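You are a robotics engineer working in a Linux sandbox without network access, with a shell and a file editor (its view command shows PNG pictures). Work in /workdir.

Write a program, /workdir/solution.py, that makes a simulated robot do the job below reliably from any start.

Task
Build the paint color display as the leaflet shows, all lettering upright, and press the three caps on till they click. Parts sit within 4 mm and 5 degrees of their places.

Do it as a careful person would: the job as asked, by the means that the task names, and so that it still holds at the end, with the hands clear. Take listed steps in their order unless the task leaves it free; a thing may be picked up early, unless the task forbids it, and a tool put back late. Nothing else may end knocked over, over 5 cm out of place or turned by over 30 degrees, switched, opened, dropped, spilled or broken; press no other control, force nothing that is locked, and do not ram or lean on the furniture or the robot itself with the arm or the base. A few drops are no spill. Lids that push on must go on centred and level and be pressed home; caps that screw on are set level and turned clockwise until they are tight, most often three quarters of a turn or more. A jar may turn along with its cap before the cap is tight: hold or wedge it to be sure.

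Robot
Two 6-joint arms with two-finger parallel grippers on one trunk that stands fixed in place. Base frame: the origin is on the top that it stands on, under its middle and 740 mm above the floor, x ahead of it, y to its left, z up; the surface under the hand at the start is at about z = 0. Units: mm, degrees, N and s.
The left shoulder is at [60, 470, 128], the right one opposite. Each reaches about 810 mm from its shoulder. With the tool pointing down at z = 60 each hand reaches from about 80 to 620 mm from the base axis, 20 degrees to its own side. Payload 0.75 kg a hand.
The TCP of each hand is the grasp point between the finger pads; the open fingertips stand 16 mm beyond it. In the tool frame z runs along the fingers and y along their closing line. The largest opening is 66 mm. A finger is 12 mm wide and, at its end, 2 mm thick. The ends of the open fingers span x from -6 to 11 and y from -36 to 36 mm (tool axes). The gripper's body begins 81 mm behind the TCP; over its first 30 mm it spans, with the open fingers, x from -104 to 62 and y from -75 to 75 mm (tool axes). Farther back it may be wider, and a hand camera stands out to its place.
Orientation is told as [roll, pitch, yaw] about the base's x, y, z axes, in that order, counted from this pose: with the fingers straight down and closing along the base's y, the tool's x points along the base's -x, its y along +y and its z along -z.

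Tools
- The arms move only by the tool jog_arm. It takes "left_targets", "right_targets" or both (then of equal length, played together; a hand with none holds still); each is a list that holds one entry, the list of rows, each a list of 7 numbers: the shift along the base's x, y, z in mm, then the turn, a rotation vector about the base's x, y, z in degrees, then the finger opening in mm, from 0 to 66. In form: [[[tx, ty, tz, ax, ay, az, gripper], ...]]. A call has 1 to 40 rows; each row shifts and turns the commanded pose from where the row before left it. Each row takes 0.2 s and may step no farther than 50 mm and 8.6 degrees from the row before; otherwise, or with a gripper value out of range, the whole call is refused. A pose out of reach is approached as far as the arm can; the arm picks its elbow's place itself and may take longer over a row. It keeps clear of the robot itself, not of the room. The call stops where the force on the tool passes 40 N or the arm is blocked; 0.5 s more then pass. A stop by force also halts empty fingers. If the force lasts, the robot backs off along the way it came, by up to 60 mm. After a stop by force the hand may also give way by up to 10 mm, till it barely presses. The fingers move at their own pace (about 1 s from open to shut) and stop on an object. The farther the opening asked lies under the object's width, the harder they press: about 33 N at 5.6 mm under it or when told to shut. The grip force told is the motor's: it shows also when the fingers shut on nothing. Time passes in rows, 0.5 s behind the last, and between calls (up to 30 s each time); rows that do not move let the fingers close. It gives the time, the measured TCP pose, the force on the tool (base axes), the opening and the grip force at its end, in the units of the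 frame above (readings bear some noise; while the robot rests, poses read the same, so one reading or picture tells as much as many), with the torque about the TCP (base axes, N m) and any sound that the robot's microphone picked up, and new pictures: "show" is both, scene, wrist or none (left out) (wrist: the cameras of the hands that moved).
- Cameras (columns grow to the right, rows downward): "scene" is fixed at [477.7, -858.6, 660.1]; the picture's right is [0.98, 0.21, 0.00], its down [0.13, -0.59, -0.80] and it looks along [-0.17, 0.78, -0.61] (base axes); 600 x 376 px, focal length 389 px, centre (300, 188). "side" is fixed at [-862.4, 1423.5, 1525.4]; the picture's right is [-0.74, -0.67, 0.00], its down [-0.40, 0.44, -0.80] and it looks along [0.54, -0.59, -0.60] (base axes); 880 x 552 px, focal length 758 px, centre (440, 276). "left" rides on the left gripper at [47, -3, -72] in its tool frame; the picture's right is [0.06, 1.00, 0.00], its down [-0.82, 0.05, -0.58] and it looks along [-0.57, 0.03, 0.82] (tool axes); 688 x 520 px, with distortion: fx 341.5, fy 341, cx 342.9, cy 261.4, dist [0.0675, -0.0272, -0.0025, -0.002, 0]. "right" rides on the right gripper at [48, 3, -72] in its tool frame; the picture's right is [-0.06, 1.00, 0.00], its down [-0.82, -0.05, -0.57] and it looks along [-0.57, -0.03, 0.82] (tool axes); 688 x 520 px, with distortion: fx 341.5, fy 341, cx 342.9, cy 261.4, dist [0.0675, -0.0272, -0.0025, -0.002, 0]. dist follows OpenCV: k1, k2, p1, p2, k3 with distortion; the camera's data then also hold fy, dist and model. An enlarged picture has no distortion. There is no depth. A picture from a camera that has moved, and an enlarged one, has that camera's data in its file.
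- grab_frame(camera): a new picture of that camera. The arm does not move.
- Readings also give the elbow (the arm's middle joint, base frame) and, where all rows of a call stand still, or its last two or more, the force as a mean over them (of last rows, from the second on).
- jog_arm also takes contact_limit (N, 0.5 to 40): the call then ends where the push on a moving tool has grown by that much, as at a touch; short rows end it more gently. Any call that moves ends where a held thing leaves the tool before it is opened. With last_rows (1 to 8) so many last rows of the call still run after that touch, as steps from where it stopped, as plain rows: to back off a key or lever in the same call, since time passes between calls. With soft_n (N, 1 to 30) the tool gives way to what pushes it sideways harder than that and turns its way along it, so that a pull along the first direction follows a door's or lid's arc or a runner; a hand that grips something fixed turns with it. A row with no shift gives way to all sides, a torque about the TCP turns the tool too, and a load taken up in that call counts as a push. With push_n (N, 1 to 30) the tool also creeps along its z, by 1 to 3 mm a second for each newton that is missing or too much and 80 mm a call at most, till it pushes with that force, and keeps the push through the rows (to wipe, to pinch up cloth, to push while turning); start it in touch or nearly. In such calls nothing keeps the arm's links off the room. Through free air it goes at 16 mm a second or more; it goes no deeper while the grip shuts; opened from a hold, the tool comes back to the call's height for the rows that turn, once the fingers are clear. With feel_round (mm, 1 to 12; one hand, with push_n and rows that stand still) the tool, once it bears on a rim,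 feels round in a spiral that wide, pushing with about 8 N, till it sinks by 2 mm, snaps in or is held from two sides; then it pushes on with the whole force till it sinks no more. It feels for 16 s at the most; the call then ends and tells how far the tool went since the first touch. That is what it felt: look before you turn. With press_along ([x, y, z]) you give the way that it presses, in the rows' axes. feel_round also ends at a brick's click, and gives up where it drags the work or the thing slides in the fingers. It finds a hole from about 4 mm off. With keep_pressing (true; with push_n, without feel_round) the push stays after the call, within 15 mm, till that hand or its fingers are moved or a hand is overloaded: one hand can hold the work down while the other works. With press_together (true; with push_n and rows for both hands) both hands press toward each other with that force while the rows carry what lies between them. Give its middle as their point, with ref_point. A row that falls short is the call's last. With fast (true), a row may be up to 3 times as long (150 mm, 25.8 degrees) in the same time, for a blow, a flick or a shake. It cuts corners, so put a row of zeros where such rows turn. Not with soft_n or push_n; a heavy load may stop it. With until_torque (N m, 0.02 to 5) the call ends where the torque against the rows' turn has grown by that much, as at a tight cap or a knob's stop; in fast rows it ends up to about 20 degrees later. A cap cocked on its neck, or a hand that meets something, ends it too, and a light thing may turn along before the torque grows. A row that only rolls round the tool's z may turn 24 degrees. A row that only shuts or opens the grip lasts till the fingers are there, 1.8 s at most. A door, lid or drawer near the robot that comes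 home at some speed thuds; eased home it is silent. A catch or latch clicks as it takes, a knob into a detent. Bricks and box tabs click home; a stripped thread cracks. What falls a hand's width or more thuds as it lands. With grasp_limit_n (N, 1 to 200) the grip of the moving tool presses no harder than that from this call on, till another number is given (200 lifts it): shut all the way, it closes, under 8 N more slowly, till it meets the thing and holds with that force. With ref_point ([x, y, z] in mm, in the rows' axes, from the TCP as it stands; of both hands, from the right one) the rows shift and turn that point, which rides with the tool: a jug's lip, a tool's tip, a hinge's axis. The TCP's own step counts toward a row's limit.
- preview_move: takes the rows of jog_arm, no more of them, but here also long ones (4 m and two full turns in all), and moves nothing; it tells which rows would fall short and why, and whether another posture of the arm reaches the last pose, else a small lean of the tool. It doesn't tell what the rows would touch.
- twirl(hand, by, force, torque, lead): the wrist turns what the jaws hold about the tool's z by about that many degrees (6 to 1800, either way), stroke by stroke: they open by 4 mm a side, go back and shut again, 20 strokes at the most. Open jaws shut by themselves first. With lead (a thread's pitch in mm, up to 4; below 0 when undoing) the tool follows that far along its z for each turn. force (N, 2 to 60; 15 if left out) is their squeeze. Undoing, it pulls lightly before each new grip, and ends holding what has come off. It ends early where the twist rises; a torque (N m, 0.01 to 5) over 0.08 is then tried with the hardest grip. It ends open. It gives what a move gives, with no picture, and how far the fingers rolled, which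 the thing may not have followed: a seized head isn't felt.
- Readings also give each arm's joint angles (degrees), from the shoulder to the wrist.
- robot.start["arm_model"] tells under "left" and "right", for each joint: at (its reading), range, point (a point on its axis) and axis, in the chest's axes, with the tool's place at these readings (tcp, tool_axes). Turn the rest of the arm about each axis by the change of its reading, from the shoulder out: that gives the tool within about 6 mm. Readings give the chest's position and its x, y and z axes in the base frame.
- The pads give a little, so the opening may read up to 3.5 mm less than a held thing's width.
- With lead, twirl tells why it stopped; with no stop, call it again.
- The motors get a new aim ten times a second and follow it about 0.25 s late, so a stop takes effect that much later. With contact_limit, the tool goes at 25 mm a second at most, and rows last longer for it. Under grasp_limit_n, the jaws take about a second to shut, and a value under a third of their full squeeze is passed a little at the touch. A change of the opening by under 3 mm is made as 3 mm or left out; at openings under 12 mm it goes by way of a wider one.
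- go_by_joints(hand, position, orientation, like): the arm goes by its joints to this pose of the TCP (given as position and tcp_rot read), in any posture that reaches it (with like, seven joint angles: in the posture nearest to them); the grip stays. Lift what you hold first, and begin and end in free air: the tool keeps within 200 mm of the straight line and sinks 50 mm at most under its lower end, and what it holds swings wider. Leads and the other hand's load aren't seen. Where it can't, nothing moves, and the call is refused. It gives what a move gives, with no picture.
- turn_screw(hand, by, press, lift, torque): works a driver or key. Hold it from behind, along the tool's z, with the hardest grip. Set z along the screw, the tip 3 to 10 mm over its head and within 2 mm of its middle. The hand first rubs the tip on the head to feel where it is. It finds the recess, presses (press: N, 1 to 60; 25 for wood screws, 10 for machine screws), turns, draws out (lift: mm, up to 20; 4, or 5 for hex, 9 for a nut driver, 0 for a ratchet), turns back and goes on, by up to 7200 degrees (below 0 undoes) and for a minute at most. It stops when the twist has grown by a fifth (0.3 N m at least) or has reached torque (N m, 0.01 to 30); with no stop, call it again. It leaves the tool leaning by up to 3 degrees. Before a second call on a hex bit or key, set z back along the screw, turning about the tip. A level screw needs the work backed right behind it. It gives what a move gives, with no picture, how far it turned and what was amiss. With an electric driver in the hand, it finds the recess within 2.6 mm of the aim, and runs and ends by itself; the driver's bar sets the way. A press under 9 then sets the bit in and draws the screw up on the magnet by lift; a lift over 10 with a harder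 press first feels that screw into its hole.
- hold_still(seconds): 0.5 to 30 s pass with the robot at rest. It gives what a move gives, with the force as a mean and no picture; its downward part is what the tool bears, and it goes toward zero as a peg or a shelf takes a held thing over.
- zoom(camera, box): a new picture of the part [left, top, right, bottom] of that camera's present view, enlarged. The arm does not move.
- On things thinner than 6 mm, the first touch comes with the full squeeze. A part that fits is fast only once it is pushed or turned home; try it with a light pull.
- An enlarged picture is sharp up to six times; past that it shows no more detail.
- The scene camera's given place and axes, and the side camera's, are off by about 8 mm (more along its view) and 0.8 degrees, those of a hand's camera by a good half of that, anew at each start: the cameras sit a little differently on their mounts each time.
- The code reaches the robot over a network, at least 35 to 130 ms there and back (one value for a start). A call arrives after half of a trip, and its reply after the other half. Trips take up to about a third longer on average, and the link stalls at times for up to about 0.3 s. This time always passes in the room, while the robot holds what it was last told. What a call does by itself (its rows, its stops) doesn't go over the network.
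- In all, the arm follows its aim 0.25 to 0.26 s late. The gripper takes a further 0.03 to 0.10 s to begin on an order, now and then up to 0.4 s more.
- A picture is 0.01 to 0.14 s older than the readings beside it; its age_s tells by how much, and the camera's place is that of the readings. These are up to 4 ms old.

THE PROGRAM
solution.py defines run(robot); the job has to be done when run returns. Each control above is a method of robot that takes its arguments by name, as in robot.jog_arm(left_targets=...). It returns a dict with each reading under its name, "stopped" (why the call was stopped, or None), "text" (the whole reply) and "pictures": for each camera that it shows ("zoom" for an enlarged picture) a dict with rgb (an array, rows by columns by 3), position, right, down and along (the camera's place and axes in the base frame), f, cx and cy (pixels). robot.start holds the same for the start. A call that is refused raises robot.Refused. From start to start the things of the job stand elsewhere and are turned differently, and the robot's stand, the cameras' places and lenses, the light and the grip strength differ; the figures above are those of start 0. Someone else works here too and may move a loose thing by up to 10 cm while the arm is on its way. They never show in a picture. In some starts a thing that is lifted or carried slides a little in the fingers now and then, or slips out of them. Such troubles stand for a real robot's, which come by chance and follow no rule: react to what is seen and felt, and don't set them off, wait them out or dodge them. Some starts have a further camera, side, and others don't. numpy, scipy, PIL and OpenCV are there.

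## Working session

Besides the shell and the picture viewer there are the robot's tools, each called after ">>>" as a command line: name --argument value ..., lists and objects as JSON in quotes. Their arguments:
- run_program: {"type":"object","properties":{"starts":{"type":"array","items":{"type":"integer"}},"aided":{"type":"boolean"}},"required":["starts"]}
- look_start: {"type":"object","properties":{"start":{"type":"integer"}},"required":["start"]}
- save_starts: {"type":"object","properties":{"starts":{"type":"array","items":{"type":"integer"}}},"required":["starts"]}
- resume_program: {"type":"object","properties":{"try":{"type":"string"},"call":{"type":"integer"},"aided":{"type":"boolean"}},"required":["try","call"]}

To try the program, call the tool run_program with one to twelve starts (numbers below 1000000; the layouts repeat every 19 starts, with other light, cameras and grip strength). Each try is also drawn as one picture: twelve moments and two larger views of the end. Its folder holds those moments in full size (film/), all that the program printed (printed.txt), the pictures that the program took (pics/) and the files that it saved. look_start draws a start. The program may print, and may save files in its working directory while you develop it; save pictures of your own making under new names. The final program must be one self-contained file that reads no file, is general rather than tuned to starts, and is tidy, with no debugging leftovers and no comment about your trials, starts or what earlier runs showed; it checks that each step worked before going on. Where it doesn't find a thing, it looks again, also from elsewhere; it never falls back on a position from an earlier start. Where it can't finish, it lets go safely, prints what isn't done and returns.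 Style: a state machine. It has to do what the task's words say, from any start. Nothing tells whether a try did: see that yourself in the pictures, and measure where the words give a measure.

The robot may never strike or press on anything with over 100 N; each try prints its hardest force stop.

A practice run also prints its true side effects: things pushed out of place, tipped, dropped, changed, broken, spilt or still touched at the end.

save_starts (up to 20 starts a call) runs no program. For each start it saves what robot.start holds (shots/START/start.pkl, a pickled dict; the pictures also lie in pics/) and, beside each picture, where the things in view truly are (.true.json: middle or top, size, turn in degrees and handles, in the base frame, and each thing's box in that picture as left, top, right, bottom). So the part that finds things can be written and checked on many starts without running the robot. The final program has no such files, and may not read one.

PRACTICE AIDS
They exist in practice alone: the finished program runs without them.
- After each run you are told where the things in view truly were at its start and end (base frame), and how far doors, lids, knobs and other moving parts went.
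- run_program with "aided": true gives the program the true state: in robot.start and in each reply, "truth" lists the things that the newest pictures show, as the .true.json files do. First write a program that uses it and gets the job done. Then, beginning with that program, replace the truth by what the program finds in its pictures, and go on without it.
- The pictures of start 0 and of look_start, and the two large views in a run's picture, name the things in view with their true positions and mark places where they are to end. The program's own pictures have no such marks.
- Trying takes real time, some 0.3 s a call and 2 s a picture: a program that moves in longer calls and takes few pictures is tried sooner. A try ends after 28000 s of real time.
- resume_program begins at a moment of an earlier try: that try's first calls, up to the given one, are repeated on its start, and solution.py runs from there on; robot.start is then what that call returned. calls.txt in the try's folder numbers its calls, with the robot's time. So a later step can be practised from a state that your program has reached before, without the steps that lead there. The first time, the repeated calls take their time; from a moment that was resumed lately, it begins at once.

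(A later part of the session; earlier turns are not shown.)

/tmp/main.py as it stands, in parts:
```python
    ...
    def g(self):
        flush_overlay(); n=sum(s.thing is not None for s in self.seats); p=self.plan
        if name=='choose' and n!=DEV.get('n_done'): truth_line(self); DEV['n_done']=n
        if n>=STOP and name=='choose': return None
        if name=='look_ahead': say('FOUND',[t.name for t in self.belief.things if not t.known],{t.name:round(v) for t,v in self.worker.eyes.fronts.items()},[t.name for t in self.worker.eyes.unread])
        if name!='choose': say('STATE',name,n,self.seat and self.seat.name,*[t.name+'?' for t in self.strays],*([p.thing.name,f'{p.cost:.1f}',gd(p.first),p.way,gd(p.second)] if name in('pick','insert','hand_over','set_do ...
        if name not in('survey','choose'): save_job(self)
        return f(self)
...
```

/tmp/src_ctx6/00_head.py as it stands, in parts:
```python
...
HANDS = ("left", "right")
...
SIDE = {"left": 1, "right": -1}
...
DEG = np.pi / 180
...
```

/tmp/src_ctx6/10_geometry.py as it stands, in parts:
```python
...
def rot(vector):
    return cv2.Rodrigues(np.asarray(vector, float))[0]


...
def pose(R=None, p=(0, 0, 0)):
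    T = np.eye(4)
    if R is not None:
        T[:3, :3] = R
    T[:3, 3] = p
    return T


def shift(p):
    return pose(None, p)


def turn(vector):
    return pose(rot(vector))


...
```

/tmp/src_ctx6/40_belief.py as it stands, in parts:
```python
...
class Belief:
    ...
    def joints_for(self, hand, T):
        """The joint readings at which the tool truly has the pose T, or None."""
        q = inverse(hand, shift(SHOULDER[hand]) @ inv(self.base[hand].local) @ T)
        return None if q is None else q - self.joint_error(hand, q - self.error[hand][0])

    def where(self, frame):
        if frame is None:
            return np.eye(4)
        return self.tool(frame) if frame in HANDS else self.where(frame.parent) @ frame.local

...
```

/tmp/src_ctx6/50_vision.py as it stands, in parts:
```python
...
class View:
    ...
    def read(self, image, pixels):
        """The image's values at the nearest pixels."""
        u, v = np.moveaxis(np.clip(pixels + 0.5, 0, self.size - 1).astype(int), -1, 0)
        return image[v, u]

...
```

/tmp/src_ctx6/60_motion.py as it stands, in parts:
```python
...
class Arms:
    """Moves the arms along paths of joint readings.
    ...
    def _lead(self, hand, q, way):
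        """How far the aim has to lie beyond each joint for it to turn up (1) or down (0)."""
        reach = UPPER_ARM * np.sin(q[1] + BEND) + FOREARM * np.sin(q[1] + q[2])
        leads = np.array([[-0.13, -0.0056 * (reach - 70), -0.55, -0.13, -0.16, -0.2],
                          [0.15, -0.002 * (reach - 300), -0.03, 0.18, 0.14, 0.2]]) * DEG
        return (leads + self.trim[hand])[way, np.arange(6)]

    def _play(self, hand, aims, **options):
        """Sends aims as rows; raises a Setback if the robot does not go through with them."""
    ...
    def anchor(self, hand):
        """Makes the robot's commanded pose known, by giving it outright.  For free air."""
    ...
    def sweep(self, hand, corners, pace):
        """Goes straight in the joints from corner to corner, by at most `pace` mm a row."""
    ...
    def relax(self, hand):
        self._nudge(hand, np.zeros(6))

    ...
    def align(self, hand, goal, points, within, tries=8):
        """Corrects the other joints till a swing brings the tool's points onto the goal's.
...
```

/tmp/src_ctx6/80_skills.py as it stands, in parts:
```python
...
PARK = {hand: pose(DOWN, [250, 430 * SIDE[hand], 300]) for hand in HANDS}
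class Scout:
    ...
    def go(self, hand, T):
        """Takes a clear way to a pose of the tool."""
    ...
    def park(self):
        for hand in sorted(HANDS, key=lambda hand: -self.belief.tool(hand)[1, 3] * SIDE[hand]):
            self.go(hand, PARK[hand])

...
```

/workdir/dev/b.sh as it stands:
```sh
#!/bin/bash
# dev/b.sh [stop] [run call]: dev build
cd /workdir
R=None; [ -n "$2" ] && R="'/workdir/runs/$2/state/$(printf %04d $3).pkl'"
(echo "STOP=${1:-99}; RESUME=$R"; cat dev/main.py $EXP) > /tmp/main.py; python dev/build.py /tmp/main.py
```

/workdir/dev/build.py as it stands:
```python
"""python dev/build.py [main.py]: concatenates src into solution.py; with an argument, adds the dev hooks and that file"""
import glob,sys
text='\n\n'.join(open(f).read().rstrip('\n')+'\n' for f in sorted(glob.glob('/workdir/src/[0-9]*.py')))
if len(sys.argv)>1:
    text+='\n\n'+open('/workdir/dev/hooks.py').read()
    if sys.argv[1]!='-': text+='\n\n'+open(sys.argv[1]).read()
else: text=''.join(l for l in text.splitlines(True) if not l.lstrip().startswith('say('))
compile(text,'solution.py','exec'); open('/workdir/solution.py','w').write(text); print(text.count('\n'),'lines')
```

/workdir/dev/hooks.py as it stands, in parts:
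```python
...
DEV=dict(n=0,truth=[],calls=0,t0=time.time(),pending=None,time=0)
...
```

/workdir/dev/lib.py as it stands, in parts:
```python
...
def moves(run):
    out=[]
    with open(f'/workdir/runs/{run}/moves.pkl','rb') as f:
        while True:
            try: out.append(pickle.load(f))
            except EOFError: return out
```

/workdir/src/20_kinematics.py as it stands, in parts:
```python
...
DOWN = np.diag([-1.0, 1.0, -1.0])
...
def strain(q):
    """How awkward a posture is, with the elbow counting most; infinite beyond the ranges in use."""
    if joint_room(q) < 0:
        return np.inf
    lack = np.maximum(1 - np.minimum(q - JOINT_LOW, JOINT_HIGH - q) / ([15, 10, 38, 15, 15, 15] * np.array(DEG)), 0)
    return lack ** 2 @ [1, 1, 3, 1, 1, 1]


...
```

```bash
cd /workdir; for s in 44 50; do grep -v '^ *$' runs/031_start$s/printed.txt | grep -v pic | cut -c1-420| head; done; cat > /tmp/a.py <<'E'
import pickle,numpy as np
np.set_printoptions(precision=2,suppress=True,linewidth=200)
L=sum([pickle.load(open(f'/workdir/runs/031_start{s}/nudges.pkl','rb')) for s in(44,50)],[])
for w in(0,.8,.4):
    C=np.array([c for a,c,d,e in L if a==w]);D=np.array([d for a,c,d,e in L if a==w])
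    print('w',w,len(C))
    for j in range(6):
        m=C[:,j]!=0; e=(D-C)[m,j]*np.sign(C[m,j])
        print('  j',j,'moved',m.sum(),'err mean %.2f sd %.2f p90 %.2f'%(e.mean(),e.std(),np.percentile(abs(e),90)),'| still: mean %.2f rms %.2f p90 %.2f'%(D[~m,j].mean(),np.sqrt((D[~m,j]**2).mean()),np.percentile(abs(D[~m,j]),90)))
E
python /tmp/a.py
```

```text
0 [(2, 0.29), (8, 0.23), (2, 0.36), (14, 1.05), (2, 0.48), (3, 0.32), (14, 0.59), (4, 0.49), (14, 0.6), (1, 0.48), (11, 0.31), (8, 0.27), (14, 1.4), (14, 0.66), (6, 0.45), (2, 0.47), (10, 0.44), (6, 0.36), (14, 2.84), (14, 2.84), (14, 1.16), (14, 1.22), (4, 0.3), (14, 0.45)]
0.8 [(14, 0.27), (5, 0.34), (14, 1.66), (2, 0.41), (14, 0.32), (5, 0.22), (10, 0.32), (14, 0.77), (14, 2.07), (8, 0.35), (9, 0.21), (1, 0.48), (1, 0.23), (14, 0.59), (14, 3.18), (14, 0.57), (14, 0.49), (14, 0.65), (14, 0.81), (14, 2.32), (14, 2.2), (14, 1.47), (1, 0.25), (9, 0.38)]
0.4 [(14, 1.15), (6, 0.43), (14, 2.15), (14, 0.95), (14, 0.68), (14, 0.41), (14, 2.23), (14, 1.5), (7, 0.48), (12, 0.4), (14, 1.32), (7, 0.46), (5, 0.36), (11, 0.48), (5, 0.33), (14, 2.49), (6, 0.4), (12, 0.5), (14, 3.1), (14, 2.13), (14, 1.59), (14, 1.94), (1, 0.43), (2, 0.43)]
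[760 1128s] END 534s wall
0 [(12, 0.46), (1, 0.47), (14, 0.48), (2, 0.46), (2, 0.17), (8, 0.32), (6, 0.44), (7, 0.39), (14, 1.09), (2, 0.32), (5, 0.25), (11, 0.4), (9, 0.47), (14, 0.75), (10, 0.42), (2, 0.24), (1, 0.3), (2, 0.35), (8, 0.2), (3, 0.26), (8, 0.38), (3, 0.41), (10, 0.18), (2, 0.19)]
0.8 [(4, 0.34), (14, 1.47), (14, 1.56), (1, 0.22), (5, 0.45), (3, 0.29), (14, 1.4), (9, 0.5), (5, 0.38), (1, 0.43), (14, 0.33), (3, 0.26), (14, 1.82), (14, 1.54), (14, 1.47), (1, 0.16), (2, 0.19), (2, 0.36), (9, 0.47), (14, 1.54), (14, 1.27), (14, 1.24), (14, 1.03), (12, 0.46)]
0.4 [(14, 2.08), (14, 1.46), (8, 0.36), (3, 0.24), (1, 0.48), (1, 0.28), (4, 0.38), (1, 0.37), (14, 1.84), (7, 0.45), (10, 0.37), (1, 0.46), (1, 0.31), (14, 0.84), (14, 2.07), (3, 0.28), (2, 0.45), (1, 0.39), (14, 1.6), (14, 1.18), (5, 0.36), (1, 0.49), (5, 0.41), (14, 1.0)]
[584 904s] END 419s wall
w 0 371
  j 0 moved 24 err mean -0.08 sd 0.12 p90 0.23 | still: mean -0.01 rms 0.04 p90 0.05
  j 1 moved 97 err mean -0.14 sd 0.26 p90 0.50 | still: mean -0.01 rms 0.03 p90 0.05
  j 2 moved 123 err mean -0.59 sd 0.39 p90 1.04 | still: mean 0.14 rms 0.30 p90 0.45
  j 3 moved 263 err mean 0.05 sd 0.19 p90 0.32 | still: mean -0.00 rms 0.12 p90 0.21
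  j 4 moved 280 err mean -0.06 sd 0.33 p90 0.54 | still: mean -0.08 rms 0.23 p90 0.37
  j 5 moved 253 err mean 0.09 sd 0.19 p90 0.33 | still: mean -0.01 rms 0.09 p90 0.14
w 0.8 458
  j 0 moved 33 err mean -0.04 sd 0.15 p90 0.25 | still: mean -0.02 rms 0.06 p90 0.08
  j 1 moved 138 err mean -0.19 sd 0.26 p90 0.50 | still: mean -0.02 rms 0.04 p90 0.05
  j 2 moved 163 err mean -0.55 sd 0.41 p90 1.08 | still: mean 0.22 rms 0.36 p90 0.57
  j 3 moved 341 err mean 0.14 sd 0.16 p90 0.35 | still: mean 0.01 rms 0.14 p90 0.21
  j 4 moved 383 err mean 0.07 sd 0.35 p90 0.59 | still: mean -0.20 rms 0.35 p90 0.57
  j 5 moved 368 err mean 0.20 sd 0.18 p90 0.40 | still: mean -0.03 rms 0.12 p90 0.20
w 0.4 452
  j 0 moved 35 err mean -0.08 sd 0.13 p90 0.28 | still: mean -0.01 rms 0.07 p90 0.07
  j 1 moved 123 err mean -0.17 sd 0.22 p90 0.43 | still: mean -0.02 rms 0.03 p90 0.05
  j 2 moved 147 err mean -0.54 sd 0.34 p90 0.97 | still: mean 0.19 rms 0.31 p90 0.48
  j 3 moved 305 err mean 0.09 sd 0.16 p90 0.33 | still: mean 0.02 rms 0.13 p90 0.23
  j 4 moved 342 err mean 0.05 sd 0.31 p90 0.51 | still: mean -0.19 rms 0.34 p90 0.52
  j 5 moved 310 err mean 0.15 sd 0.21 p90 0.41 | still: mean -0.01 rms 0.12 p90 0.16
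```

```bash
cd /workdir; cat > /tmp/a.py <<'E'
exec(open('/workdir/dev/lib.py').read())
np.set_printoptions(formatter={'float':lambda x:f'{x:5.2f}' if abs(x)>.004 else '    .'})
M=moves('031_start44')
idx=[i for i,m in enumerate(M) if m['why'].startswith('sweep') or 'sweep' in m['why']]
k=0
for i,m in enumerate(M):
    if 'sweep' in m['why'] : 
        k+=1
    if k in(19,20) and i<10000:
        print(m['call'],m['hand'][0],m['why'][:12].ljust(12),len(m['aims']),'dq',(m['q1']-m['q0'])/DEG,'aim-q',(m['aims'][-1]-m['q1'])/DEG, np.round(m['q1']/DEG).astype(int) if 'sweep' in m['why'] else '')
E
python /tmp/a.py | head -60
```

```text
455 r follow<sweep 9 dq [ 0.25  0.41 10.43  2.07 -10.19 -4.87] aim-q [ 0.03 -0.15 -0.07  0.44 -0.28 -0.25] [ 51  18  80  25  59 130]
456 r _nudge<relax 4 dq [ 0.01 -0.04  0.07 -0.13  0.34  0.18] aim-q [ 0.05 -1.11 -0.59  0.19 -0.25 -0.12] 
457 r _nudge<align 3 dq [ 0.01  1.33 -1.87  0.62  1.94  0.64] aim-q [ 0.06 -0.18 -0.94  0.36  0.14  0.12] 
458 r _nudge<align 3 dq [-0.02     .     .  0.07 -0.17 -0.31] aim-q [ 0.08 -1.18 -0.52 -0.01 -0.18 -0.06] 
459 r _nudge<align 4 dq [-0.06 -1.72  2.84 -2.28 -2.54  0.88] aim-q [ 0.12 -2.31 -0.45  0.12 -0.07  0.31] 
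460 r _nudge<align 4 dq [-0.01 -0.04  0.01  0.80 -0.39 -0.22] aim-q [ 0.07 -1.10 -0.53  0.12 -0.06 -0.08] 
461 r _nudge<align 4 dq [ 0.06 -0.02  0.01 -0.64 -0.21  0.21] aim-q [ 0.00 -1.12 -0.52  0.24  0.31 -0.15] 
462 r _nudge<align 4 dq [ 0.01 -0.02  0.01  0.51  0.34  0.09] aim-q [ 0.06 -1.12 -0.53  0.11  0.11 -0.03] 
463 r _nudge<align 4 dq [    . -0.01  0.20 -0.51 -0.52 -0.12] aim-q [ 0.07 -1.13 -0.72  0.05  0.16 -0.14] 
464 r _nudge<align 4 dq [ 0.04     .  0.22  0.55  0.25  0.14] aim-q [ 0.02 -1.14 -0.74  0.12  0.13 -0.08] 
465 r _nudge<align 4 dq [-0.01 -0.20  0.10 -0.52 -0.63 -0.11] aim-q [ 0.07 -2.34 -0.61  0.04  0.04 -0.21] 
466 r _nudge<align 4 dq [ 0.03     . -0.03  0.54  0.27 -0.28] aim-q [ 0.04 -1.14 -0.48  0.11  0.11 -0.00] 
467 r _nudge<align 4 dq [-0.02 -0.04  0.03 -0.76  0.03  0.67] aim-q [ 0.08 -1.09 -0.55  0.23 -0.35 -0.03] 
468 r _nudge<align 4 dq [-0.04     .  0.15  1.01 -0.33 -1.11] aim-q [ 0.10 -1.14 -0.67 -0.17 -0.13  0.47] 
469 r _nudge<align 4 dq [-0.01  0.01     . -0.59  0.10  0.67] aim-q [ 0.07 -1.15 -0.52  0.01     .  0.21] 
470 r _nudge<align 4 dq [    . -0.04  0.01  0.67  0.18 -0.56] aim-q [ 0.06 -1.10 -0.53 -0.09 -0.38  0.19] 
471 r _nudge<align 4 dq [-0.11  0.00 -0.06 -0.79 -0.08  0.32] aim-q [ 0.18 -1.14 -0.46  0.16 -0.41  0.43] 
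472 r _nudge<align 4 dq [-0.03  0.02 -0.05  0.85 -0.02 -0.30] aim-q [ 0.10 -1.15 -0.47  0.16 -0.36 -0.07] 
473 r _nudge<align 4 dq [-0.09 -0.04  0.01  0.79  1.13 -1.13] aim-q [ 0.16 -1.10 -0.52  0.06 -0.12 -0.01] 
474 r _nudge<align 4 dq [-0.12  0.01 -0.05  0.07  0.04 -0.20] aim-q [ 0.19 -1.14 -0.47 -0.01 -0.56 -0.05] 
475 r _nudge<align 4 dq [    . -0.03 -0.02  0.43 -0.13 -0.34] aim-q [ 0.06 -1.11 -0.50  0.15 -0.39  0.01] 
476 r _nudge<align 4 dq [-0.05 -0.01 -0.01 -0.51 -0.18  0.27] aim-q [ 0.11 -1.12 -0.50  0.11 -0.26  0.31] 
477 r _nudge<align 4 dq [-0.05     . -0.01  0.81  0.59 -0.52] aim-q [ 0.12 -1.13 -0.51 -0.02 -0.18  0.16] 
478 r _nudge<align 4 dq [-0.13 -0.02  0.13 -0.34 -0.72  0.14] aim-q [ 0.20 -1.11 -0.64 -0.09  0.14  0.46] 
479 r _nudge<align 4 dq [ 0.00 -0.02  0.03  0.74  0.55 -0.53] aim-q [ 0.06 -1.12 -0.54  0.14 -0.02  0.05] 
480 r _nudge<align 4 dq [-0.02  0.00  0.04 -0.24 -0.54  0.18] aim-q [ 0.09 -1.14 -0.56 -0.18  0.04  0.43] 
481 r _nudge<align 4 dq [-0.02 -0.04  0.33  0.33  0.22 -0.16] aim-q [ 0.08 -1.09 -0.85  0.11  0.23  0.22] 
482 r _nudge<align 4 dq [    .  0.36 -0.70 -0.69  0.97  0.50] aim-q [ 0.06  0.17 -1.23  0.07  0.09  0.12] 
483 r _nudge<align 4 dq [ 0.03  0.00 -0.01  0.37 -0.31 -0.09] aim-q [ 0.04 -1.14 -0.50  0.35 -0.43 -0.45] 
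484 r _nudge<align 4 dq [-0.03 -0.03  0.04 -0.11 -0.36 -0.53] aim-q [ 0.09 -1.11 -0.55  0.17 -0.17  0.04] 
485 r _nudge<align 4 dq [ 0.01 -0.01  0.18  0.31  0.17  0.30] aim-q [ 0.05 -1.13 -0.70  0.18  0.19  0.32] 
486 r _nudge<align 4 dq [-0.14 -0.02 -0.03 -0.46  0.03 -0.20] aim-q [ 0.21 -1.12 -0.49  0.13 -0.45  0.26] 
487 r _nudge<align 3 dq [    .  1.32 -1.77  0.65  0.37  1.19] aim-q [ 0.06  0.09 -1.02  0.35 -0.28  0.27] 
488 r _nudge<align 3 dq [-0.01 -0.02 -0.01  0.09 -0.19 -0.02] aim-q [ 0.07 -1.14 -0.51  0.34 -0.43  0.08] 
489 r _nudge<align 3 dq [-0.01 -0.01  0.04  0.01 -0.18 -0.16] aim-q [ 0.07 -1.16 -0.56  0.05 -0.32  0.22] 
490 r _nudge<align 3 dq [-0.01  0.02  0.02 -0.07 -0.44  0.19] aim-q [ 0.07 -1.19 -0.54  0.13 -0.01  0.25] 
491 r _nudge<align 3 dq [    . -0.08  0.08 -0.10  0.23  0.03] aim-q [ 0.06 -1.09 -0.59  0.55  0.28 -0.34] 
492 r _nudge<align 3 dq [ 0.01  0.01 -0.01  0.38  0.09 -0.42] aim-q [ 0.06 -1.17 -0.51  0.28 -0.25 -0.02] 
493 r _nudge<align 3 dq [-0.00 -0.01  0.08 -0.57 -0.20  0.42] aim-q [ 0.07 -1.15 -0.59  0.27 -0.14  0.16] 
494 r _nudge<align 3 dq [    . -0.03  0.09  0.37  0.01 -0.25] aim-q [ 0.06 -1.13 -0.60  0.49  0.09 -0.17] 
495 r _nudge<align 3 dq [ 0.02 -0.01  0.01  0.12 -0.01  0.02] aim-q [ 0.04 -1.15 -0.52  0.46 -0.23  0.04] 
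496 r _nudge<align 3 dq [-0.02  0.01  0.08  0.12 -0.30 -0.29] aim-q [ 0.09 -1.17 -0.59 -0.06 -0.05  0.35] 
497 r _nudge<align 4 dq [ 0.67  0.51 -0.95 -0.93  0.01  0.62] aim-q [ 0.25  0.25 -1.24  0.23  0.09  0.14] 
498 r _nudge<align 4 dq [-0.01  0.05 -0.03  0.90 -0.34 -1.00] aim-q [ 0.07 -1.22 -0.49     . -0.14  0.46] 
499 r _nudge<align 4 dq [-0.02 -0.03 -0.02 -0.71  0.42  0.67] aim-q [ 0.08 -1.14 -0.50  0.18 -0.32  0.32] 
500 r _nudge<align 4 dq [ 0.02 -0.03  0.04  0.40 -0.27 -0.07] aim-q [ 0.04 -1.15 -0.56  0.39 -0.21  0.13] 
501 r _nudge<align 4 dq [ 0.01  0.01 -0.02 -0.20 -0.39  0.38] aim-q [ 0.06 -1.18 -0.50  0.26  0.02 -0.01] 
502 r _nudge<align 4 dq [-0.01 -0.01 -0.01  0.23  0.62 -0.61] aim-q [ 0.07 -1.16 -0.51  0.18 -0.12  0.08] 
503 r _nudge<align 4 dq [-0.01     .  0.01 -0.42 -0.43  0.20] aim-q [ 0.07 -1.17 -0.52  0.10 -0.13  0.42] 
504 r _nudge<align 4 dq [ 0.01 -0.04  0.27  0.64 -0.06  0.13] aim-q [ 0.05 -1.13 -0.79  0.05  0.16  0.34] 
505 r _nudge<align 4 dq [-0.01 -0.02  0.55 -0.54 -0.74 -0.22] aim-q [ 0.07 -1.15 -1.07  0.09  0.43 -0.05] 
506 r _nudge<align 4 dq [    .  0.27 -0.78 -0.13  1.71  0.69] aim-q [ 0.06  0.19 -1.55  0.19  0.20  0.12] 
507 r _nudge<align 4 dq [    . -0.01  0.29  0.41 -1.10 -0.73] aim-q [ 0.06 -1.17 -0.81  0.26  0.10  0.05] 
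508 r _nudge<align 4 dq [    . -0.02  0.42  0.20 -0.48 -0.06] aim-q [ 0.07 -1.15 -0.93 -0.14  0.25  0.59] 
509 r _nudge<align 4 dq [-0.05  0.04 -0.83 -0.56  1.35  0.30] aim-q [ 0.11 -1.21 -0.98  0.11 -0.10  0.51] 
510 r _nudge<align 4 dq [ 0.01 -0.04 -0.01  0.57 -0.51 -0.42] aim-q [ 0.06 -1.14 -0.50  0.27 -0.09  0.15] 
511 r _nudge<align 4 dq [ 0.01 -0.61  0.08 -2.70  1.58  0.81] aim-q [ 0.06 -2.29 -0.60 -0.02  0.36  0.33] 
512 r _nudge<align 4 dq [-0.01 -0.02  0.11  0.24  0.03 -0.09] aim-q [ 0.08 -1.15 -0.63  0.36  0.07  0.15] 
513 r _nudge<align 4 dq [    . -0.06  0.17 -0.03 -0.38 -0.11] aim-q [ 0.06 -1.10 -0.69  0.09  0.16  0.17] 
514 r _nudge<align 4 dq [ 0.02  0.01  0.20  0.29 -0.02 -0.02] aim-q [ 0.05 -1.17 -0.71  0.13  0.12  0.08] Exception ignored on flushing sys.stdout:
BrokenPipeError: [Errno 32] Broken pipe
```

```bash
cd /workdir; cat > /tmp/a.py <<'E'
exec(open('/workdir/dev/lib.py').read())
rows=[]
for run in ['031_start44','031_start50']+[f'027_start{s}' for s in(43,44,45,50,51,54)]:
    M=moves(run); A=[m for m in M if m['why']=='_nudge<align' and len(m['aims'])==3]
    for hand in HANDS:
        d=np.array([np.r_[(m['aims'][-1]-m['q0'])[2],(m['q1']-m['q0'])[2],m['trim'][:,2]] for m in A if m['hand']==hand])/DEG
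        if len(d)<10: continue
        up=d[:,1]>.5; dn=d[:,1]<-.5
        r=d[:,0]-d[:,1]
        print(run,hand[0],len(d),'trim',d[-1,2:].round(2),'rest when moved up %d %.2f±%.2f'%(up.sum(),r[up].mean() if up.any() else 0,r[up].std() if up.any() else 0),'down %d %.2f±%.2f'%(dn.sum(),r[dn].mean() if dn.any() else 0,r[dn].std() if dn.any() else 0))
        rows.append(d)
d=np.vstack(rows)
for lo in np.arange(-2.6,1.6,.2):
    m=(d[:,0]>=lo)&(d[:,0]<lo+.2)
    if m.sum(): print('aim-q0 %.1f n %d dq mean %.2f p10 %.2f p50 %.2f p90 %.2f'%(lo+.1,m.sum(),d[m,1].mean(),*np.percentile(d[m,1],[10,50,90])))
E
python /tmp/a.py
```

```text
031_start44 l 120 trim [-0.23 -0.36] rest when moved up 7 -0.98±0.53 down 9 -1.19±0.33
031_start44 r 89 trim [-0.48 -0.13] rest when moved up 4 -1.10±0.56 down 6 -1.47±0.40
031_start50 l 106 trim [-0.52 -0.16] rest when moved up 12 -1.30±0.45 down 9 -1.31±0.39
031_start50 r 50 trim [-0.08  0.17] rest when moved up 6 0.00±0.22 down 2 -0.33±0.49Traceback (most recent call last):
  File "/tmp/a.py", line 4, in <module>
    M=moves(run); A=[m for m in M if m['why']=='_nudge<align' and len(m['aims'])==3]
  File "<string>", line 66, in moves
FileNotFoundError: [Errno 2] No such file or directory: '/workdir/runs/027_start43/moves.pkl'
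```

```bash
cd /workdir; cat > /tmp/a.py <<'E'
exec(open('/workdir/dev/lib.py').read())
np.set_printoptions(formatter={'float':lambda x:f'{x:5.2f}' if abs(x)>.004 else '    .'})
for run in ['031_start44','031_start50']:
    M=moves(run); grp=[]
    for m in M:
        if 'sweep' in m['why']:
            if len(grp)>8:
                d=np.array([np.r_[(g['aims'][-1]-g['q0'])[2],(g['q1']-g['q0'])[2]] for g in grp])/DEG
                still=abs(d[:,0]-np.median(d[:,0]))<.03
                print(run[-2:],grp[0]['call'],grp[0]['hand'][0],np.round(grp[0]['q0']/DEG).astype(int),'n',len(grp),'mid %.2f'%np.median(d[:,0]),'still dq mean %.2f sd %.2f max %.2f'%(d[still,1].mean(),d[still,1].std(),d[still,1].max()))
            grp=[]
        elif 'align' in m['why']: grp.append(m)
M=moves('031_start50')
for m in M[20:60]:
    print(m['call'],m['hand'][0],len(m['aims']),'aim-q0',(m['aims'][-1]-m['q0'])[1:5]/DEG,'dq',(m['q1']-m['q0'])[1:5]/DEG,'daim',(m['aims'][-1]-m['aim0'])[1:5]/DEG)
E
python /tmp/a.py
```

```text
44 10 l [-49  29  56  -3  90  33] n 79 mid -0.25 still dq mean 0.11 sd 0.25 max 0.68
44 94 r [ 55  12  85  21  66 -54] n 82 mid -0.38 still dq mean 0.04 sd 0.12 max 0.48
44 181 l [ -63    9   91   -8   52 -163] n 105 mid -0.24 still dq mean 0.18 sd 0.15 max 0.57
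44 292 r [ 60  27  59  -6 100 -45] n 71 mid -0.50 still dq mean 0.25 sd 0.20 max 0.90
44 368 l [ -61    9   90  -11   64 -148] n 84 mid -1.35 still dq mean -0.26 sd 0.19 max -0.03
44 457 r [ 51  18  80  24  60 131] n 92 mid -0.52 still dq mean 0.12 sd 0.15 max 0.55
44 554 l [-50  18  77 -13  69  40] n 126 mid -1.62 still dq mean -0.13 sd 0.17 max 0.06
44 685 r [ 60  29  57  11  81 141] n 73 mid -0.60 still dq mean 0.26 sd 0.31 max 1.28
50 10 l [-55  23  71 -20  63  42] n 95 mid -0.31 still dq mean 0.11 sd 0.11 max 0.41
50 111 r [ 68  24  65  -9 106 -30] n 26 mid -0.30 still dq mean -0.00 sd 0.04 max 0.08
50 142 l [-56  19  73  -5  79  27] n 74 mid -0.37 still dq mean 0.27 sd 0.17 max 0.62
50 221 r [ 66  33  50   6  85 -28] n 54 mid -0.35 still dq mean 0.03 sd 0.17 max 0.44
50 281 l [-64  40  38   4 108  32] n 104 mid -2.09 still dq mean -0.21 sd 0.33 max 0.19
50 391 r [ 66  22  67  -6 100 147] n 16 mid -0.31 still dq mean 0.08 sd 0.10 max 0.26
50 412 l [ -60   31   54  -11   84 -135] n 89 mid -0.63 still dq mean 0.16 sd 0.19 max 0.60
50 507 r [ 64  33  52  12  74 -29] n 75 mid -0.25 still dq mean 0.15 sd 0.25 max 0.88
23 l 4 aim-q0 [-2.71 -0.31  0.42 -0.46] dq [-0.23  0.15  0.66 -0.31] daim [-0.16 -0.20  0.48 -0.40]
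24 l 4 aim-q0 [-1.31 -0.31 -0.82 -0.06] dq [-0.04  0.26 -0.45 -0.22] daim [ 1.17  0.15 -0.58  0.08]
25 l 4 aim-q0 [-2.54 -0.31 -0.51 -0.37] dq [-0.09  0.17 -0.23 -0.31] daim [-1.26  0.26 -0.14 -0.52]
26 l 4 aim-q0 [ 0.84 -2.50  1.41 -0.06] dq [ 1.04 -1.56  1.64 -0.22] daim [ 3.28 -2.02  1.70 -0.01]
27 l 4 aim-q0 [-1.33 -0.31 -0.66 -0.43] dq [    .     . -0.50 -0.01] daim [-1.12  0.63 -0.44 -0.58]
28 l 4 aim-q0 [-1.33 -0.31  0.35 -0.49] dq [ 0.02  0.06  0.37 -0.42] daim [    .     .  0.51 -0.07]
29 l 4 aim-q0 [-1.33 -0.31 -0.45  0.43] dq [    .  0.03 -0.16  0.38] daim [ 0.02  0.06 -0.43  0.49]
30 l 4 aim-q0 [-1.33 -0.31 -0.02 -0.54] dq [-0.07  0.07 -0.01 -0.30] daim [    .  0.03  0.27 -0.58]
31 l 4 aim-q0 [-1.33 -0.31 -0.31 -0.06] dq [-0.01  0.03 -0.09  0.13] daim [-0.06  0.07 -0.30  0.18]
32 l 4 aim-q0 [-1.32 -0.31 -0.02 -0.41] dq [-0.01     .  0.29 -0.13] daim [-0.01  0.03  0.20 -0.21]
33 l 4 aim-q0 [-1.32 -0.31 -0.48 -0.06] dq [    .  0.01 -0.19     .] daim [-0.01     . -0.18  0.21]
34 l 4 aim-q0 [-1.32 -0.31 -0.39 -0.06] dq [-0.02  0.32     . -0.29] daim [    .  0.01 -0.10     .]
35 l 4 aim-q0 [-2.59 -0.31 -0.49 -0.06] dq [-0.02 -0.03 -0.41  0.21] daim [-1.29  0.32 -0.10 -0.29]
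36 l 4 aim-q0 [-2.65 -0.31  0.45 -0.53] dq [-0.08  0.06  0.19 -0.52] daim [-0.08 -0.03  0.53 -0.26]
37 l 4 aim-q0 [-1.32 -0.31 -0.02  0.49] dq [-0.02     .  0.14  0.41] daim [ 1.25  0.06 -0.28  0.50]
38 l 4 aim-q0 [-1.32 -0.31 -0.02 -0.48] dq [-0.03  0.12  0.20 -0.38] daim [-0.02     .  0.14 -0.57]
39 l 4 aim-q0 [ 0.11 -1.84 -0.02  1.65] dq [ 0.16 -0.77  0.18  1.38] daim [ 1.40 -1.41  0.20  1.76]
40 l 3 aim-q0 [-2.57 -0.31 -0.87  2.17] dq [-0.15  0.07 -0.79  1.85] daim [-2.53  0.76 -0.67  1.90]
41 l 4 aim-q0 [ 0.46 -2.17  2.06  0.53] dq [ 0.46 -1.16  2.10  0.35] daim [ 2.88 -1.80  2.14  0.21]
42 l 4 aim-q0 [-1.33 -0.31 -0.63 -0.67] dq [-0.01  0.21 -0.52 -0.81] daim [-1.33  0.70 -0.59 -0.85]
43 l 4 aim-q0 [-1.33 -0.31  0.41  0.47] dq [-0.02  0.07  0.59  0.39] daim [-0.01  0.21  0.52  0.32]
44 l 4 aim-q0 [-1.33 -0.31 -0.61 -0.58] dq [    .  0.27 -0.42 -0.66] daim [-0.02  0.07 -0.44 -0.66]
45 l 4 aim-q0 [ 0.07 -1.64  0.36  1.44] dq [ 0.01 -0.46  0.61  1.11] daim [ 1.39 -1.05  0.55  1.36]
46 l 4 aim-q0 [-1.33 -0.31 -0.84 -0.81] dq [-0.02  0.17 -0.75 -0.60] daim [-1.39  0.87 -0.59 -1.14]
47 l 4 aim-q0 [-1.33 -0.31  0.46 -0.41] dq [ 0.04 -0.02  0.49 -0.11] daim [-0.02  0.17  0.55 -0.21]
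48 l 4 aim-q0 [-1.33 -0.31 -0.59 -0.06] dq [-0.06  0.18 -0.40 -0.13] daim [ 0.04 -0.02 -0.56  0.24]
49 l 4 aim-q0 [-1.33 -0.31  0.36 -0.06] dq [-0.03  0.07  0.50 -0.07] daim [-0.06  0.18  0.55 -0.13]
50 l 4 aim-q0 [ 0.14 -1.62 -0.56  1.18] dq [ 0.03 -0.52 -0.23  0.90] daim [ 1.44 -1.24 -0.42  1.17]
51 l 4 aim-q0 [-1.33 -0.31 -0.42 -0.67] dq [ 0.01  0.09 -0.24 -0.61] daim [-1.44  0.79 -0.08 -0.96]
52 l 4 aim-q0 [-1.33 -0.31  0.32  0.39] dq [-0.01  0.11  0.55  0.42] daim [ 0.01  0.09  0.49  0.46]
53 l 4 aim-q0 [-1.33 -0.31 -0.76 -0.71] dq [-0.02  0.10 -0.59 -0.40] daim [-0.01  0.11 -0.52 -0.68]
54 l 4 aim-q0 [-1.33 -0.31  0.26 -0.42] dq [-0.03  0.20  0.42 -0.40] daim [-0.02  0.10  0.43 -0.11]
55 l 4 aim-q0 [-1.33 -0.31  0.86  0.53] dq [ 0.01  0.07  0.87  0.54] daim [-0.03  0.20  1.02  0.56]
56 l 4 aim-q0 [-1.33 -0.31 -0.49 -0.66] dq [-0.02  0.10 -0.21 -0.65] daim [ 0.01  0.07 -0.49 -0.65]
57 l 4 aim-q0 [-2.55 -0.31 -0.02  0.43] dq [-0.05  0.02     .  0.48] daim [-1.24  0.10  0.26  0.45]
58 l 4 aim-q0 [-1.33 -0.31 -0.02 -0.62] dq [    .  0.17  0.14 -0.89] daim [ 1.17  0.02     . -0.58]
59 l 4 aim-q0 [-2.60 -0.31 -0.34  0.65] dq [-0.09  0.05 -0.03  0.82] daim [-1.27  0.17 -0.18  0.38]
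60 l 4 aim-q0 [ 0.10 -1.80 -0.02  1.07] dq [ 0.22 -0.90 -0.06  0.94] daim [ 2.60 -1.44  0.29  1.23]
61 l 4 aim-q0 [-1.33 -0.31 -0.02 -0.65] dq [    .  0.10  0.11 -0.64] daim [-1.21  0.59 -0.06 -0.78]
62 l 4 aim-q0 [-1.33 -0.31 -0.35  0.43] dq [ 0.02  0.19 -0.02  0.27] daim [    .  0.10 -0.23  0.45]
```

```bash
cd /workdir; cat > /tmp/exp.py <<'E'
VAR=dict(w=0.0,fine={})
_old=Arms._nudge
def _nudge(self, hand, change, extra=0.0):
    here = self.belief.joints[hand]; g=VAR['w']
    if g==0: _old(self,hand,change,extra)
    else:
        fine=VAR['fine'].setdefault((g,hand),np.array([[0,0,-.4,0,0,0],[0,0,-.3,0,0,0.]])*DEG)
        moving=change!=0
        way=self.way[hand] = np.where(moving, change > 0, self.way[hand]).astype(int)
        leads=np.array([self._lead(hand, here, np.full(6,k)) for k in (0,1)])-self.trim[hand]+fine
        aim = here + np.where(moving, change + leads[way,np.arange(6)], leads.mean(0))
        self._play(hand, [(aim + self.aim[hand]) / 2, aim, aim]+[aim]*(g>.3))
        short=np.clip(here+change-self.belief.joints[hand],-.5*DEG,.5*DEG)
        fine[way,np.arange(6)]+=g*short
        fine[1-way,np.arange(6)]+=g*short*np.where(moving,.3,1)
    VAR.setdefault('log',[]).append((VAR['w'],change/DEG,(self.belief.joints[hand]-here)/DEG,np.array(extra)/DEG*np.ones(6)))
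Arms._nudge=_nudge
def experiment(job):
    w=job.worker; b=job.belief; arms=w.arms; rng=np.random.default_rng(int(os.getcwd().split('start')[1]))
    w.park(); out=[]
    pts=np.array([(-44,0,27),(44,0,27.)]); V=(0,.2,.4)
    for rep in range(8):
        hand=HANDS[rep%2]
        while True:
            T=pose(rot(Z*(90*SIDE[hand]*rng.choice([1,-1])+rng.normal(0,10))*DEG)@rot(Y*rng.uniform(-35,35)*DEG)@DOWN,[rng.uniform(230,400),rng.uniform(-90,90),190]); q=b.joints_for(hand,T)
            if strain(q)<1.5: break
        VAR['w']=0
        arms.anchor(hand); arms.sweep(hand,[b.joints_for(hand,shift(Z*60)@T) if b.joints_for(hand,shift(Z*60)@T) is not None else q],40);arms.sweep(hand,[q],20); arms.relax(hand)
        for k in range(9):
            VAR['w']=V[k%3]
            goal=shift(rng.normal(0,2.5,3))@T@turn(rng.normal(0,.7,3)*DEG); n0=DEV['calls']; misses=[]
            miss=arms.align(hand,goal,pts,0.5,tries=14)
            out.append((VAR['w'],DEV['calls']-n0,round(miss,1)))
        VAR['w']=0; w.go(hand,PARK[hand])
        print(hand,np.round(q/DEG),(VAR['fine'][.2,hand]/DEG).round(2).tolist())
    for v in V: print(v,*[f'{n}'+(f'/{m}' if m>.5 else '') for a,n,m in out if a==v])
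    pickle.dump(VAR['log'],open('nudges.pkl','wb'))
E
EXP=/tmp/exp.py dev/b.sh
cat > /tmp/a.py <<'E'
import pickle,numpy as np,sys,glob
np.set_printoptions(precision=2,suppress=True,linewidth=200)
L=sum([pickle.load(open(f,'rb')) for f in glob.glob(f'/workdir/runs/{sys.argv[1]}_*/nudges.pkl')],[])
for w in sorted({l[0] for l in L}):
    C=np.array([c for a,c,d,e in L if a==w]);D=np.array([d for a,c,d,e in L if a==w])
    print('w',w,len(C))
    for j in range(6):
        m=C[:,j]!=0; e=(D-C)[m,j]*np.sign(C[m,j])
        print('  j',j,'moved',m.sum(),'err mean %.2f sd %.2f p90 %.2f'%(e.mean(),e.std(),np.percentile(abs(e),90)),'| still: mean %.2f rms %.2f p90 %.2f'%(D[~m,j].mean(),np.sqrt((D[~m,j]**2).mean()),np.percentile(abs(D[~m,j]),90)))
E
```

```text
2496 lines
```

>>> run_program --starts '[44,50]' --aided true

```text
start 44: the program ran to its end; ended at 761 s after 521 calls; force stops 0; side effects: none; picture: runs/032_start44/film.png
truly, at the start (base frame, mm): display plinth middle [390.0, -74.0, 17.0], turned -91.0 degrees; title sign middle [225.0, -69.0, 28.0], turned 15.0 degrees; top rail middle [198.0, -36.0, 6.0], turned -66.0 degrees; grooved post middle [456.0, -276.0, 93.0], turned -91.0 degrees; grooved post middle [454.0, -342.0, 93.0], turned -91.0 degrees; grooved post middle [453.0, -408.0, 93.0], turned -91.0 degrees; red sample slat middle [480.0, 199.0, 16.0], turned 70.0 degrees; orange sample slat middle [365.0, 428.0, 16.0], turned 100.0 degrees; yellow sample slat middle [492.0, 314.0, 16.0], turned -75.0 degrees; white sample slat middle [214.0, 131.0, 16.0], turned -14.0 degrees; black sample slat middle [488.0, 431.0, 16.0], turned -141.0 degrees; blue sample slat middle [109.0, 173.0, 16.0], turned -47.0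 degrees; green sample slat middle [387.0, 112.0, 16.0], turned -24.0 degrees; pink sample slat middle [204.0, 350.0, 16.0], turned 80.0 degrees; china post cap middle [636.0, -331.0, 12.0], turned 18.0 degrees; china post cap middle [112.0, -189.0, 12.0], turned 97.0 degrees
truly, at the end (base frame, mm): display plinth middle [390.0, -74.0, 17.0], turned -91.0 degrees; title sign middle [225.0, -69.0, 28.0], turned 15.0 degrees; top rail middle [198.0, -36.0, 6.0], turned -66.0 degrees; grooved post middle [456.0, -276.0, 93.0], turned -91.0 degrees; grooved post middle [454.0, -342.0, 93.0], turned -91.0 degrees; grooved post middle [453.0, -408.0, 93.0], turned -91.0 degrees; red sample slat middle [480.0, 199.0, 16.0], turned 70.0 degrees; orange sample slat middle [365.0, 428.0, 16.0], turned 100.0 degrees; yellow sample slat middle [492.0, 314.0, 16.0], turned -75.0 degrees; white sample slat middle [214.0, 131.0, 16.0], turned -14.0 degrees; black sample slat middle [488.0, 431.0, 16.0], turned -141.0 degrees; blue sample slat middle [109.0, 173.0, 16.0], turned -47.0 degrees; green sample slat middle [387.0, 112.0, 16.0], turned -24.0 degrees; pink sample slat middle [204.0, 350.0, 16.0], turned 80.0 degrees; china post cap middle [636.0, -331.0, 12.0], turned 18.0 degrees; china post cap middle [112.0, -189.0, 12.0], turned 97.0 degrees

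start 50: the program ran to its end; ended at 723 s after 477 calls; force stops 0; side effects: none; picture: runs/032_start50/film.png
truly, at the start (base frame, mm): display plinth middle [413.0, -84.0, 17.0], turned 88.0 degrees; title sign middle [277.0, -97.0, 28.0], turned 162.0 degrees; top rail middle [268.0, -132.0, 6.0], turned 90.0 degrees; grooved post middle [320.0, -309.0, 93.0], turned -90.0 degrees; grooved post middle [320.0, -375.0, 93.0], turned -90.0 degrees; grooved post middle [320.0, -441.0, 93.0], turned -90.0 degrees; red sample slat middle [240.0, 190.0, 16.0], turned 72.0 degrees; orange sample slat middle [135.0, 304.0, 16.0], turned 175.0 degrees; yellow sample slat middle [452.0, 91.0, 5.0], turned 13.0 degrees; white sample slat middle [292.0, 274.0, 22.0], turned -90.0 degrees; black sample slat middle [139.0, 159.0, 16.0], turned 96.0 degrees; blue sample slat middle [489.0, 363.0, 16.0], turned -30.0 degrees; green sample slat middle [253.0, 55.0, 16.0], turned 137.0 degrees; pink sample slat middle [552.0, 231.0, 16.0], turned 76.0 degrees; china post cap middle [129.0, -13.0, 12.0], turned -100.0 degrees; china post cap middle [518.0, -428.0, 12.0], turned -20.0 degrees
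truly, at the end (base frame, mm): display plinth middle [413.0, -84.0, 17.0], turned 88.0 degrees; title sign middle [277.0, -97.0, 28.0], turned 162.0 degrees; top rail middle [268.0, -132.0, 6.0], turned 90.0 degrees; grooved post middle [320.0, -309.0, 93.0], turned -90.0 degrees; grooved post middle [320.0, -375.0, 93.0], turned -90.0 degrees; grooved post middle [320.0, -441.0, 93.0], turned -90.0 degrees; red sample slat middle [240.0, 190.0, 16.0], turned 72.0 degrees; orange sample slat middle [135.0, 304.0, 16.0], turned 175.0 degrees; yellow sample slat middle [452.0, 91.0, 5.0], turned 13.0 degrees; white sample slat middle [292.0, 274.0, 22.0], turned -90.0 degrees; black sample slat middle [139.0, 159.0, 16.0], turned 96.0 degrees; blue sample slat middle [489.0, 363.0, 16.0], turned -30.0 degrees; green sample slat middle [253.0, 55.0, 16.0], turned 137.0 degrees; pink sample slat middle [552.0, 231.0, 16.0], turned 76.0 degrees; china post cap middle [129.0, -13.0, 12.0], turned -100.0 degrees; china post cap middle [518.0, -428.0, 12.0], turned -20.0 degrees
```

```bash
cd /workdir; for s in 44 50; do grep -v '^ *$' runs/032_start$s/printed.txt | grep -v pic | cut -c1-220| head -12; done; python /tmp/a.py 032
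```

```text
left [-49.  29.  56.  -3.  90.  33.] [[-0.0, -0.22, -0.08, -0.08, -0.15, 0.09], [-0.01, -0.05, 0.14, -0.07, -0.18, -0.0]]
right [ 54.  12.  85.  22.  66. -55.] [[0.01, -0.3, -0.34, 0.13, -0.05, 0.02], [0.0, -0.05, -0.06, 0.1, 0.13, 0.08]]
left [ -64.    9.   90.   -8.   52. -163.] [[-0.07, -0.33, -0.21, 0.06, 0.08, -0.09], [-0.05, -0.07, -0.05, 0.07, 0.0, -0.15]]
right [ 60.  28.  58.  -7. 101. -45.] [[0.02, -0.22, -0.53, 0.01, 0.11, 0.08], [0.02, 0.06, -0.21, -0.06, 0.34, 0.06]]
left [ -60.    9.   89.  -11.   65. -148.] [[-0.08, -0.32, -0.26, 0.08, 0.16, -0.1], [-0.04, -0.06, -0.11, 0.16, 0.05, -0.15]]
right [ 51.  18.  80.  25.  59. 130.] [[0.07, -0.16, -0.76, -0.02, 0.18, 0.35], [0.05, 0.22, -0.33, -0.15, 0.39, 0.47]]
left [-49.  18.  75. -13.  70.  40.] [[-0.05, -0.22, -0.49, -0.06, 0.12, -0.02], [-0.02, 0.13, -0.23, 0.02, 0.15, -0.11]]
right [ 60.  30.  56.  11.  80. 141.] [[0.07, -0.0, -1.19, 0.04, 0.24, 0.33], [0.07, 0.69, -0.43, -0.06, 0.45, 0.32]]
0 12 4 4 6 5 14/0.6 13 2 13 10 5 1 12 2 14/2.9 14/0.7 14 14/2.4 12 7 5 14/1.2 9 14/0.7
0.2 5 2 5 3 6 7 2 2 4 6 6 1 5 4 2 4 8 3 2 5 4 14 2 14
0.4 5 3 5 14/1.4 5 1 6 1 4 4 4 3 3 9 11 1 1 14 2 14 12 4 4 7
[521 761s] END 396s wall
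left [-55.  23.  71. -20.  62.  42.] [[0.01, -0.05, -0.34, -0.25, -0.06, 0.05], [0.02, 0.12, -0.17, -0.07, 0.07, 0.13]]
right [ 68.  24.  65.  -9. 106. -30.] [[-0.01, 0.04, -0.2, -0.07, 0.06, -0.01], [-0.02, 0.1, -0.07, -0.08, 0.12, -0.09]]
left [-56.  19.  72.  -5.  79.  27.] [[-0.01, -0.04, -0.22, -0.2, -0.11, 0.01], [0.01, 0.13, -0.06, -0.03, -0.0, 0.13]]
right [ 66.  33.  50.   6.  85. -28.] [[-0.07, -0.14, -0.36, 0.1, 0.14, -0.03], [-0.04, 0.08, -0.18, 0.13, 0.24, -0.1]]
left [-64.  41.  35.   4. 110.  33.] [[-0.02, -0.07, -0.18, -0.16, -0.1, 0.03], [0.01, 0.14, 0.01, 0.0, -0.01, 0.07]]
right [ 66.  22.  67.  -6. 100. 147.] [[-0.06, -0.16, -0.08, -0.16, 0.03, 0.04], [-0.02, 0.04, 0.08, -0.13, 0.05, -0.08]]
left [ -60.   31.   54.  -11.   84. -135.] [[-0.01, -0.06, -0.19, -0.18, 0.12, 0.06], [0.06, 0.15, -0.07, -0.06, 0.08, 0.02]]
right [ 65.  33.  53.  12.  73. -29.] [[-0.04, -0.34, 0.03, 0.06, -0.23, 0.16], [-0.0, 0.01, 0.25, 0.23, -0.03, -0.01]]
0 5 14 8 5 1 1 7 4 3 14/0.8 14/2.0 2 3 10 4 8 2 6 2 1 14/1.1 6 4 8
0.2 2 5 13 5 9 7 4 2 1 4 6 7 2 1 1 14 11 2 3 7 5 4 6 8
0.4 2 3 1 14 6 1 11 14/1.6 6 7 8 3 3 1 1 14 4 7 9 2 12 9 2 11
[477 723s] END 376s wall
w 0.0 402
  j 0 moved 19 err mean -0.05 sd 0.09 p90 0.16 | still: mean 0.01 rms 0.04 p90 0.05
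  j 1 moved 73 err mean -0.13 sd 0.18 p90 0.34 | still: mean -0.01 rms 0.03 p90 0.05
  j 2 moved 76 err mean -0.52 sd 0.41 p90 0.98 | still: mean 0.06 rms 0.18 p90 0.28
  j 3 moved 283 err mean 0.04 sd 0.18 p90 0.29 | still: mean 0.00 rms 0.10 p90 0.18
  j 4 moved 252 err mean -0.04 sd 0.27 p90 0.48 | still: mean -0.05 rms 0.16 p90 0.29
  j 5 moved 246 err mean 0.02 sd 0.21 p90 0.34 | still: mean 0.00 rms 0.10 p90 0.18
w 0.2 245
  j 0 moved 27 err mean -0.03 sd 0.09 p90 0.17 | still: mean -0.00 rms 0.02 p90 0.03
  j 1 moved 65 err mean -0.18 sd 0.22 p90 0.49 | still: mean -0.01 rms 0.03 p90 0.05
  j 2 moved 50 err mean -0.21 sd 0.43 p90 0.80 | still: mean -0.02 rms 0.13 p90 0.22
  j 3 moved 168 err mean -0.01 sd 0.17 p90 0.30 | still: mean 0.01 rms 0.07 p90 0.10
  j 4 moved 177 err mean -0.01 sd 0.23 p90 0.39 | still: mean 0.02 rms 0.14 p90 0.23
  j 5 moved 144 err mean 0.02 sd 0.16 p90 0.26 | still: mean -0.00 rms 0.07 p90 0.07
w 0.4 288
  j 0 moved 16 err mean -0.04 sd 0.10 p90 0.16 | still: mean -0.00 rms 0.03 p90 0.03
  j 1 moved 46 err mean -0.10 sd 0.22 p90 0.34 | still: mean -0.01 rms 0.03 p90 0.04
  j 2 moved 39 err mean -0.06 sd 0.35 p90 0.60 | still: mean 0.00 rms 0.11 p90 0.19
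  j 3 moved 215 err mean -0.00 sd 0.17 p90 0.28 | still: mean -0.00 rms 0.09 p90 0.19
  j 4 moved 228 err mean 0.01 sd 0.22 p90 0.37 | still: mean 0.01 rms 0.13 p90 0.22
  j 5 moved 199 err mean 0.00 sd 0.20 p90 0.31 | still: mean -0.00 rms 0.05 p90 0.08
```

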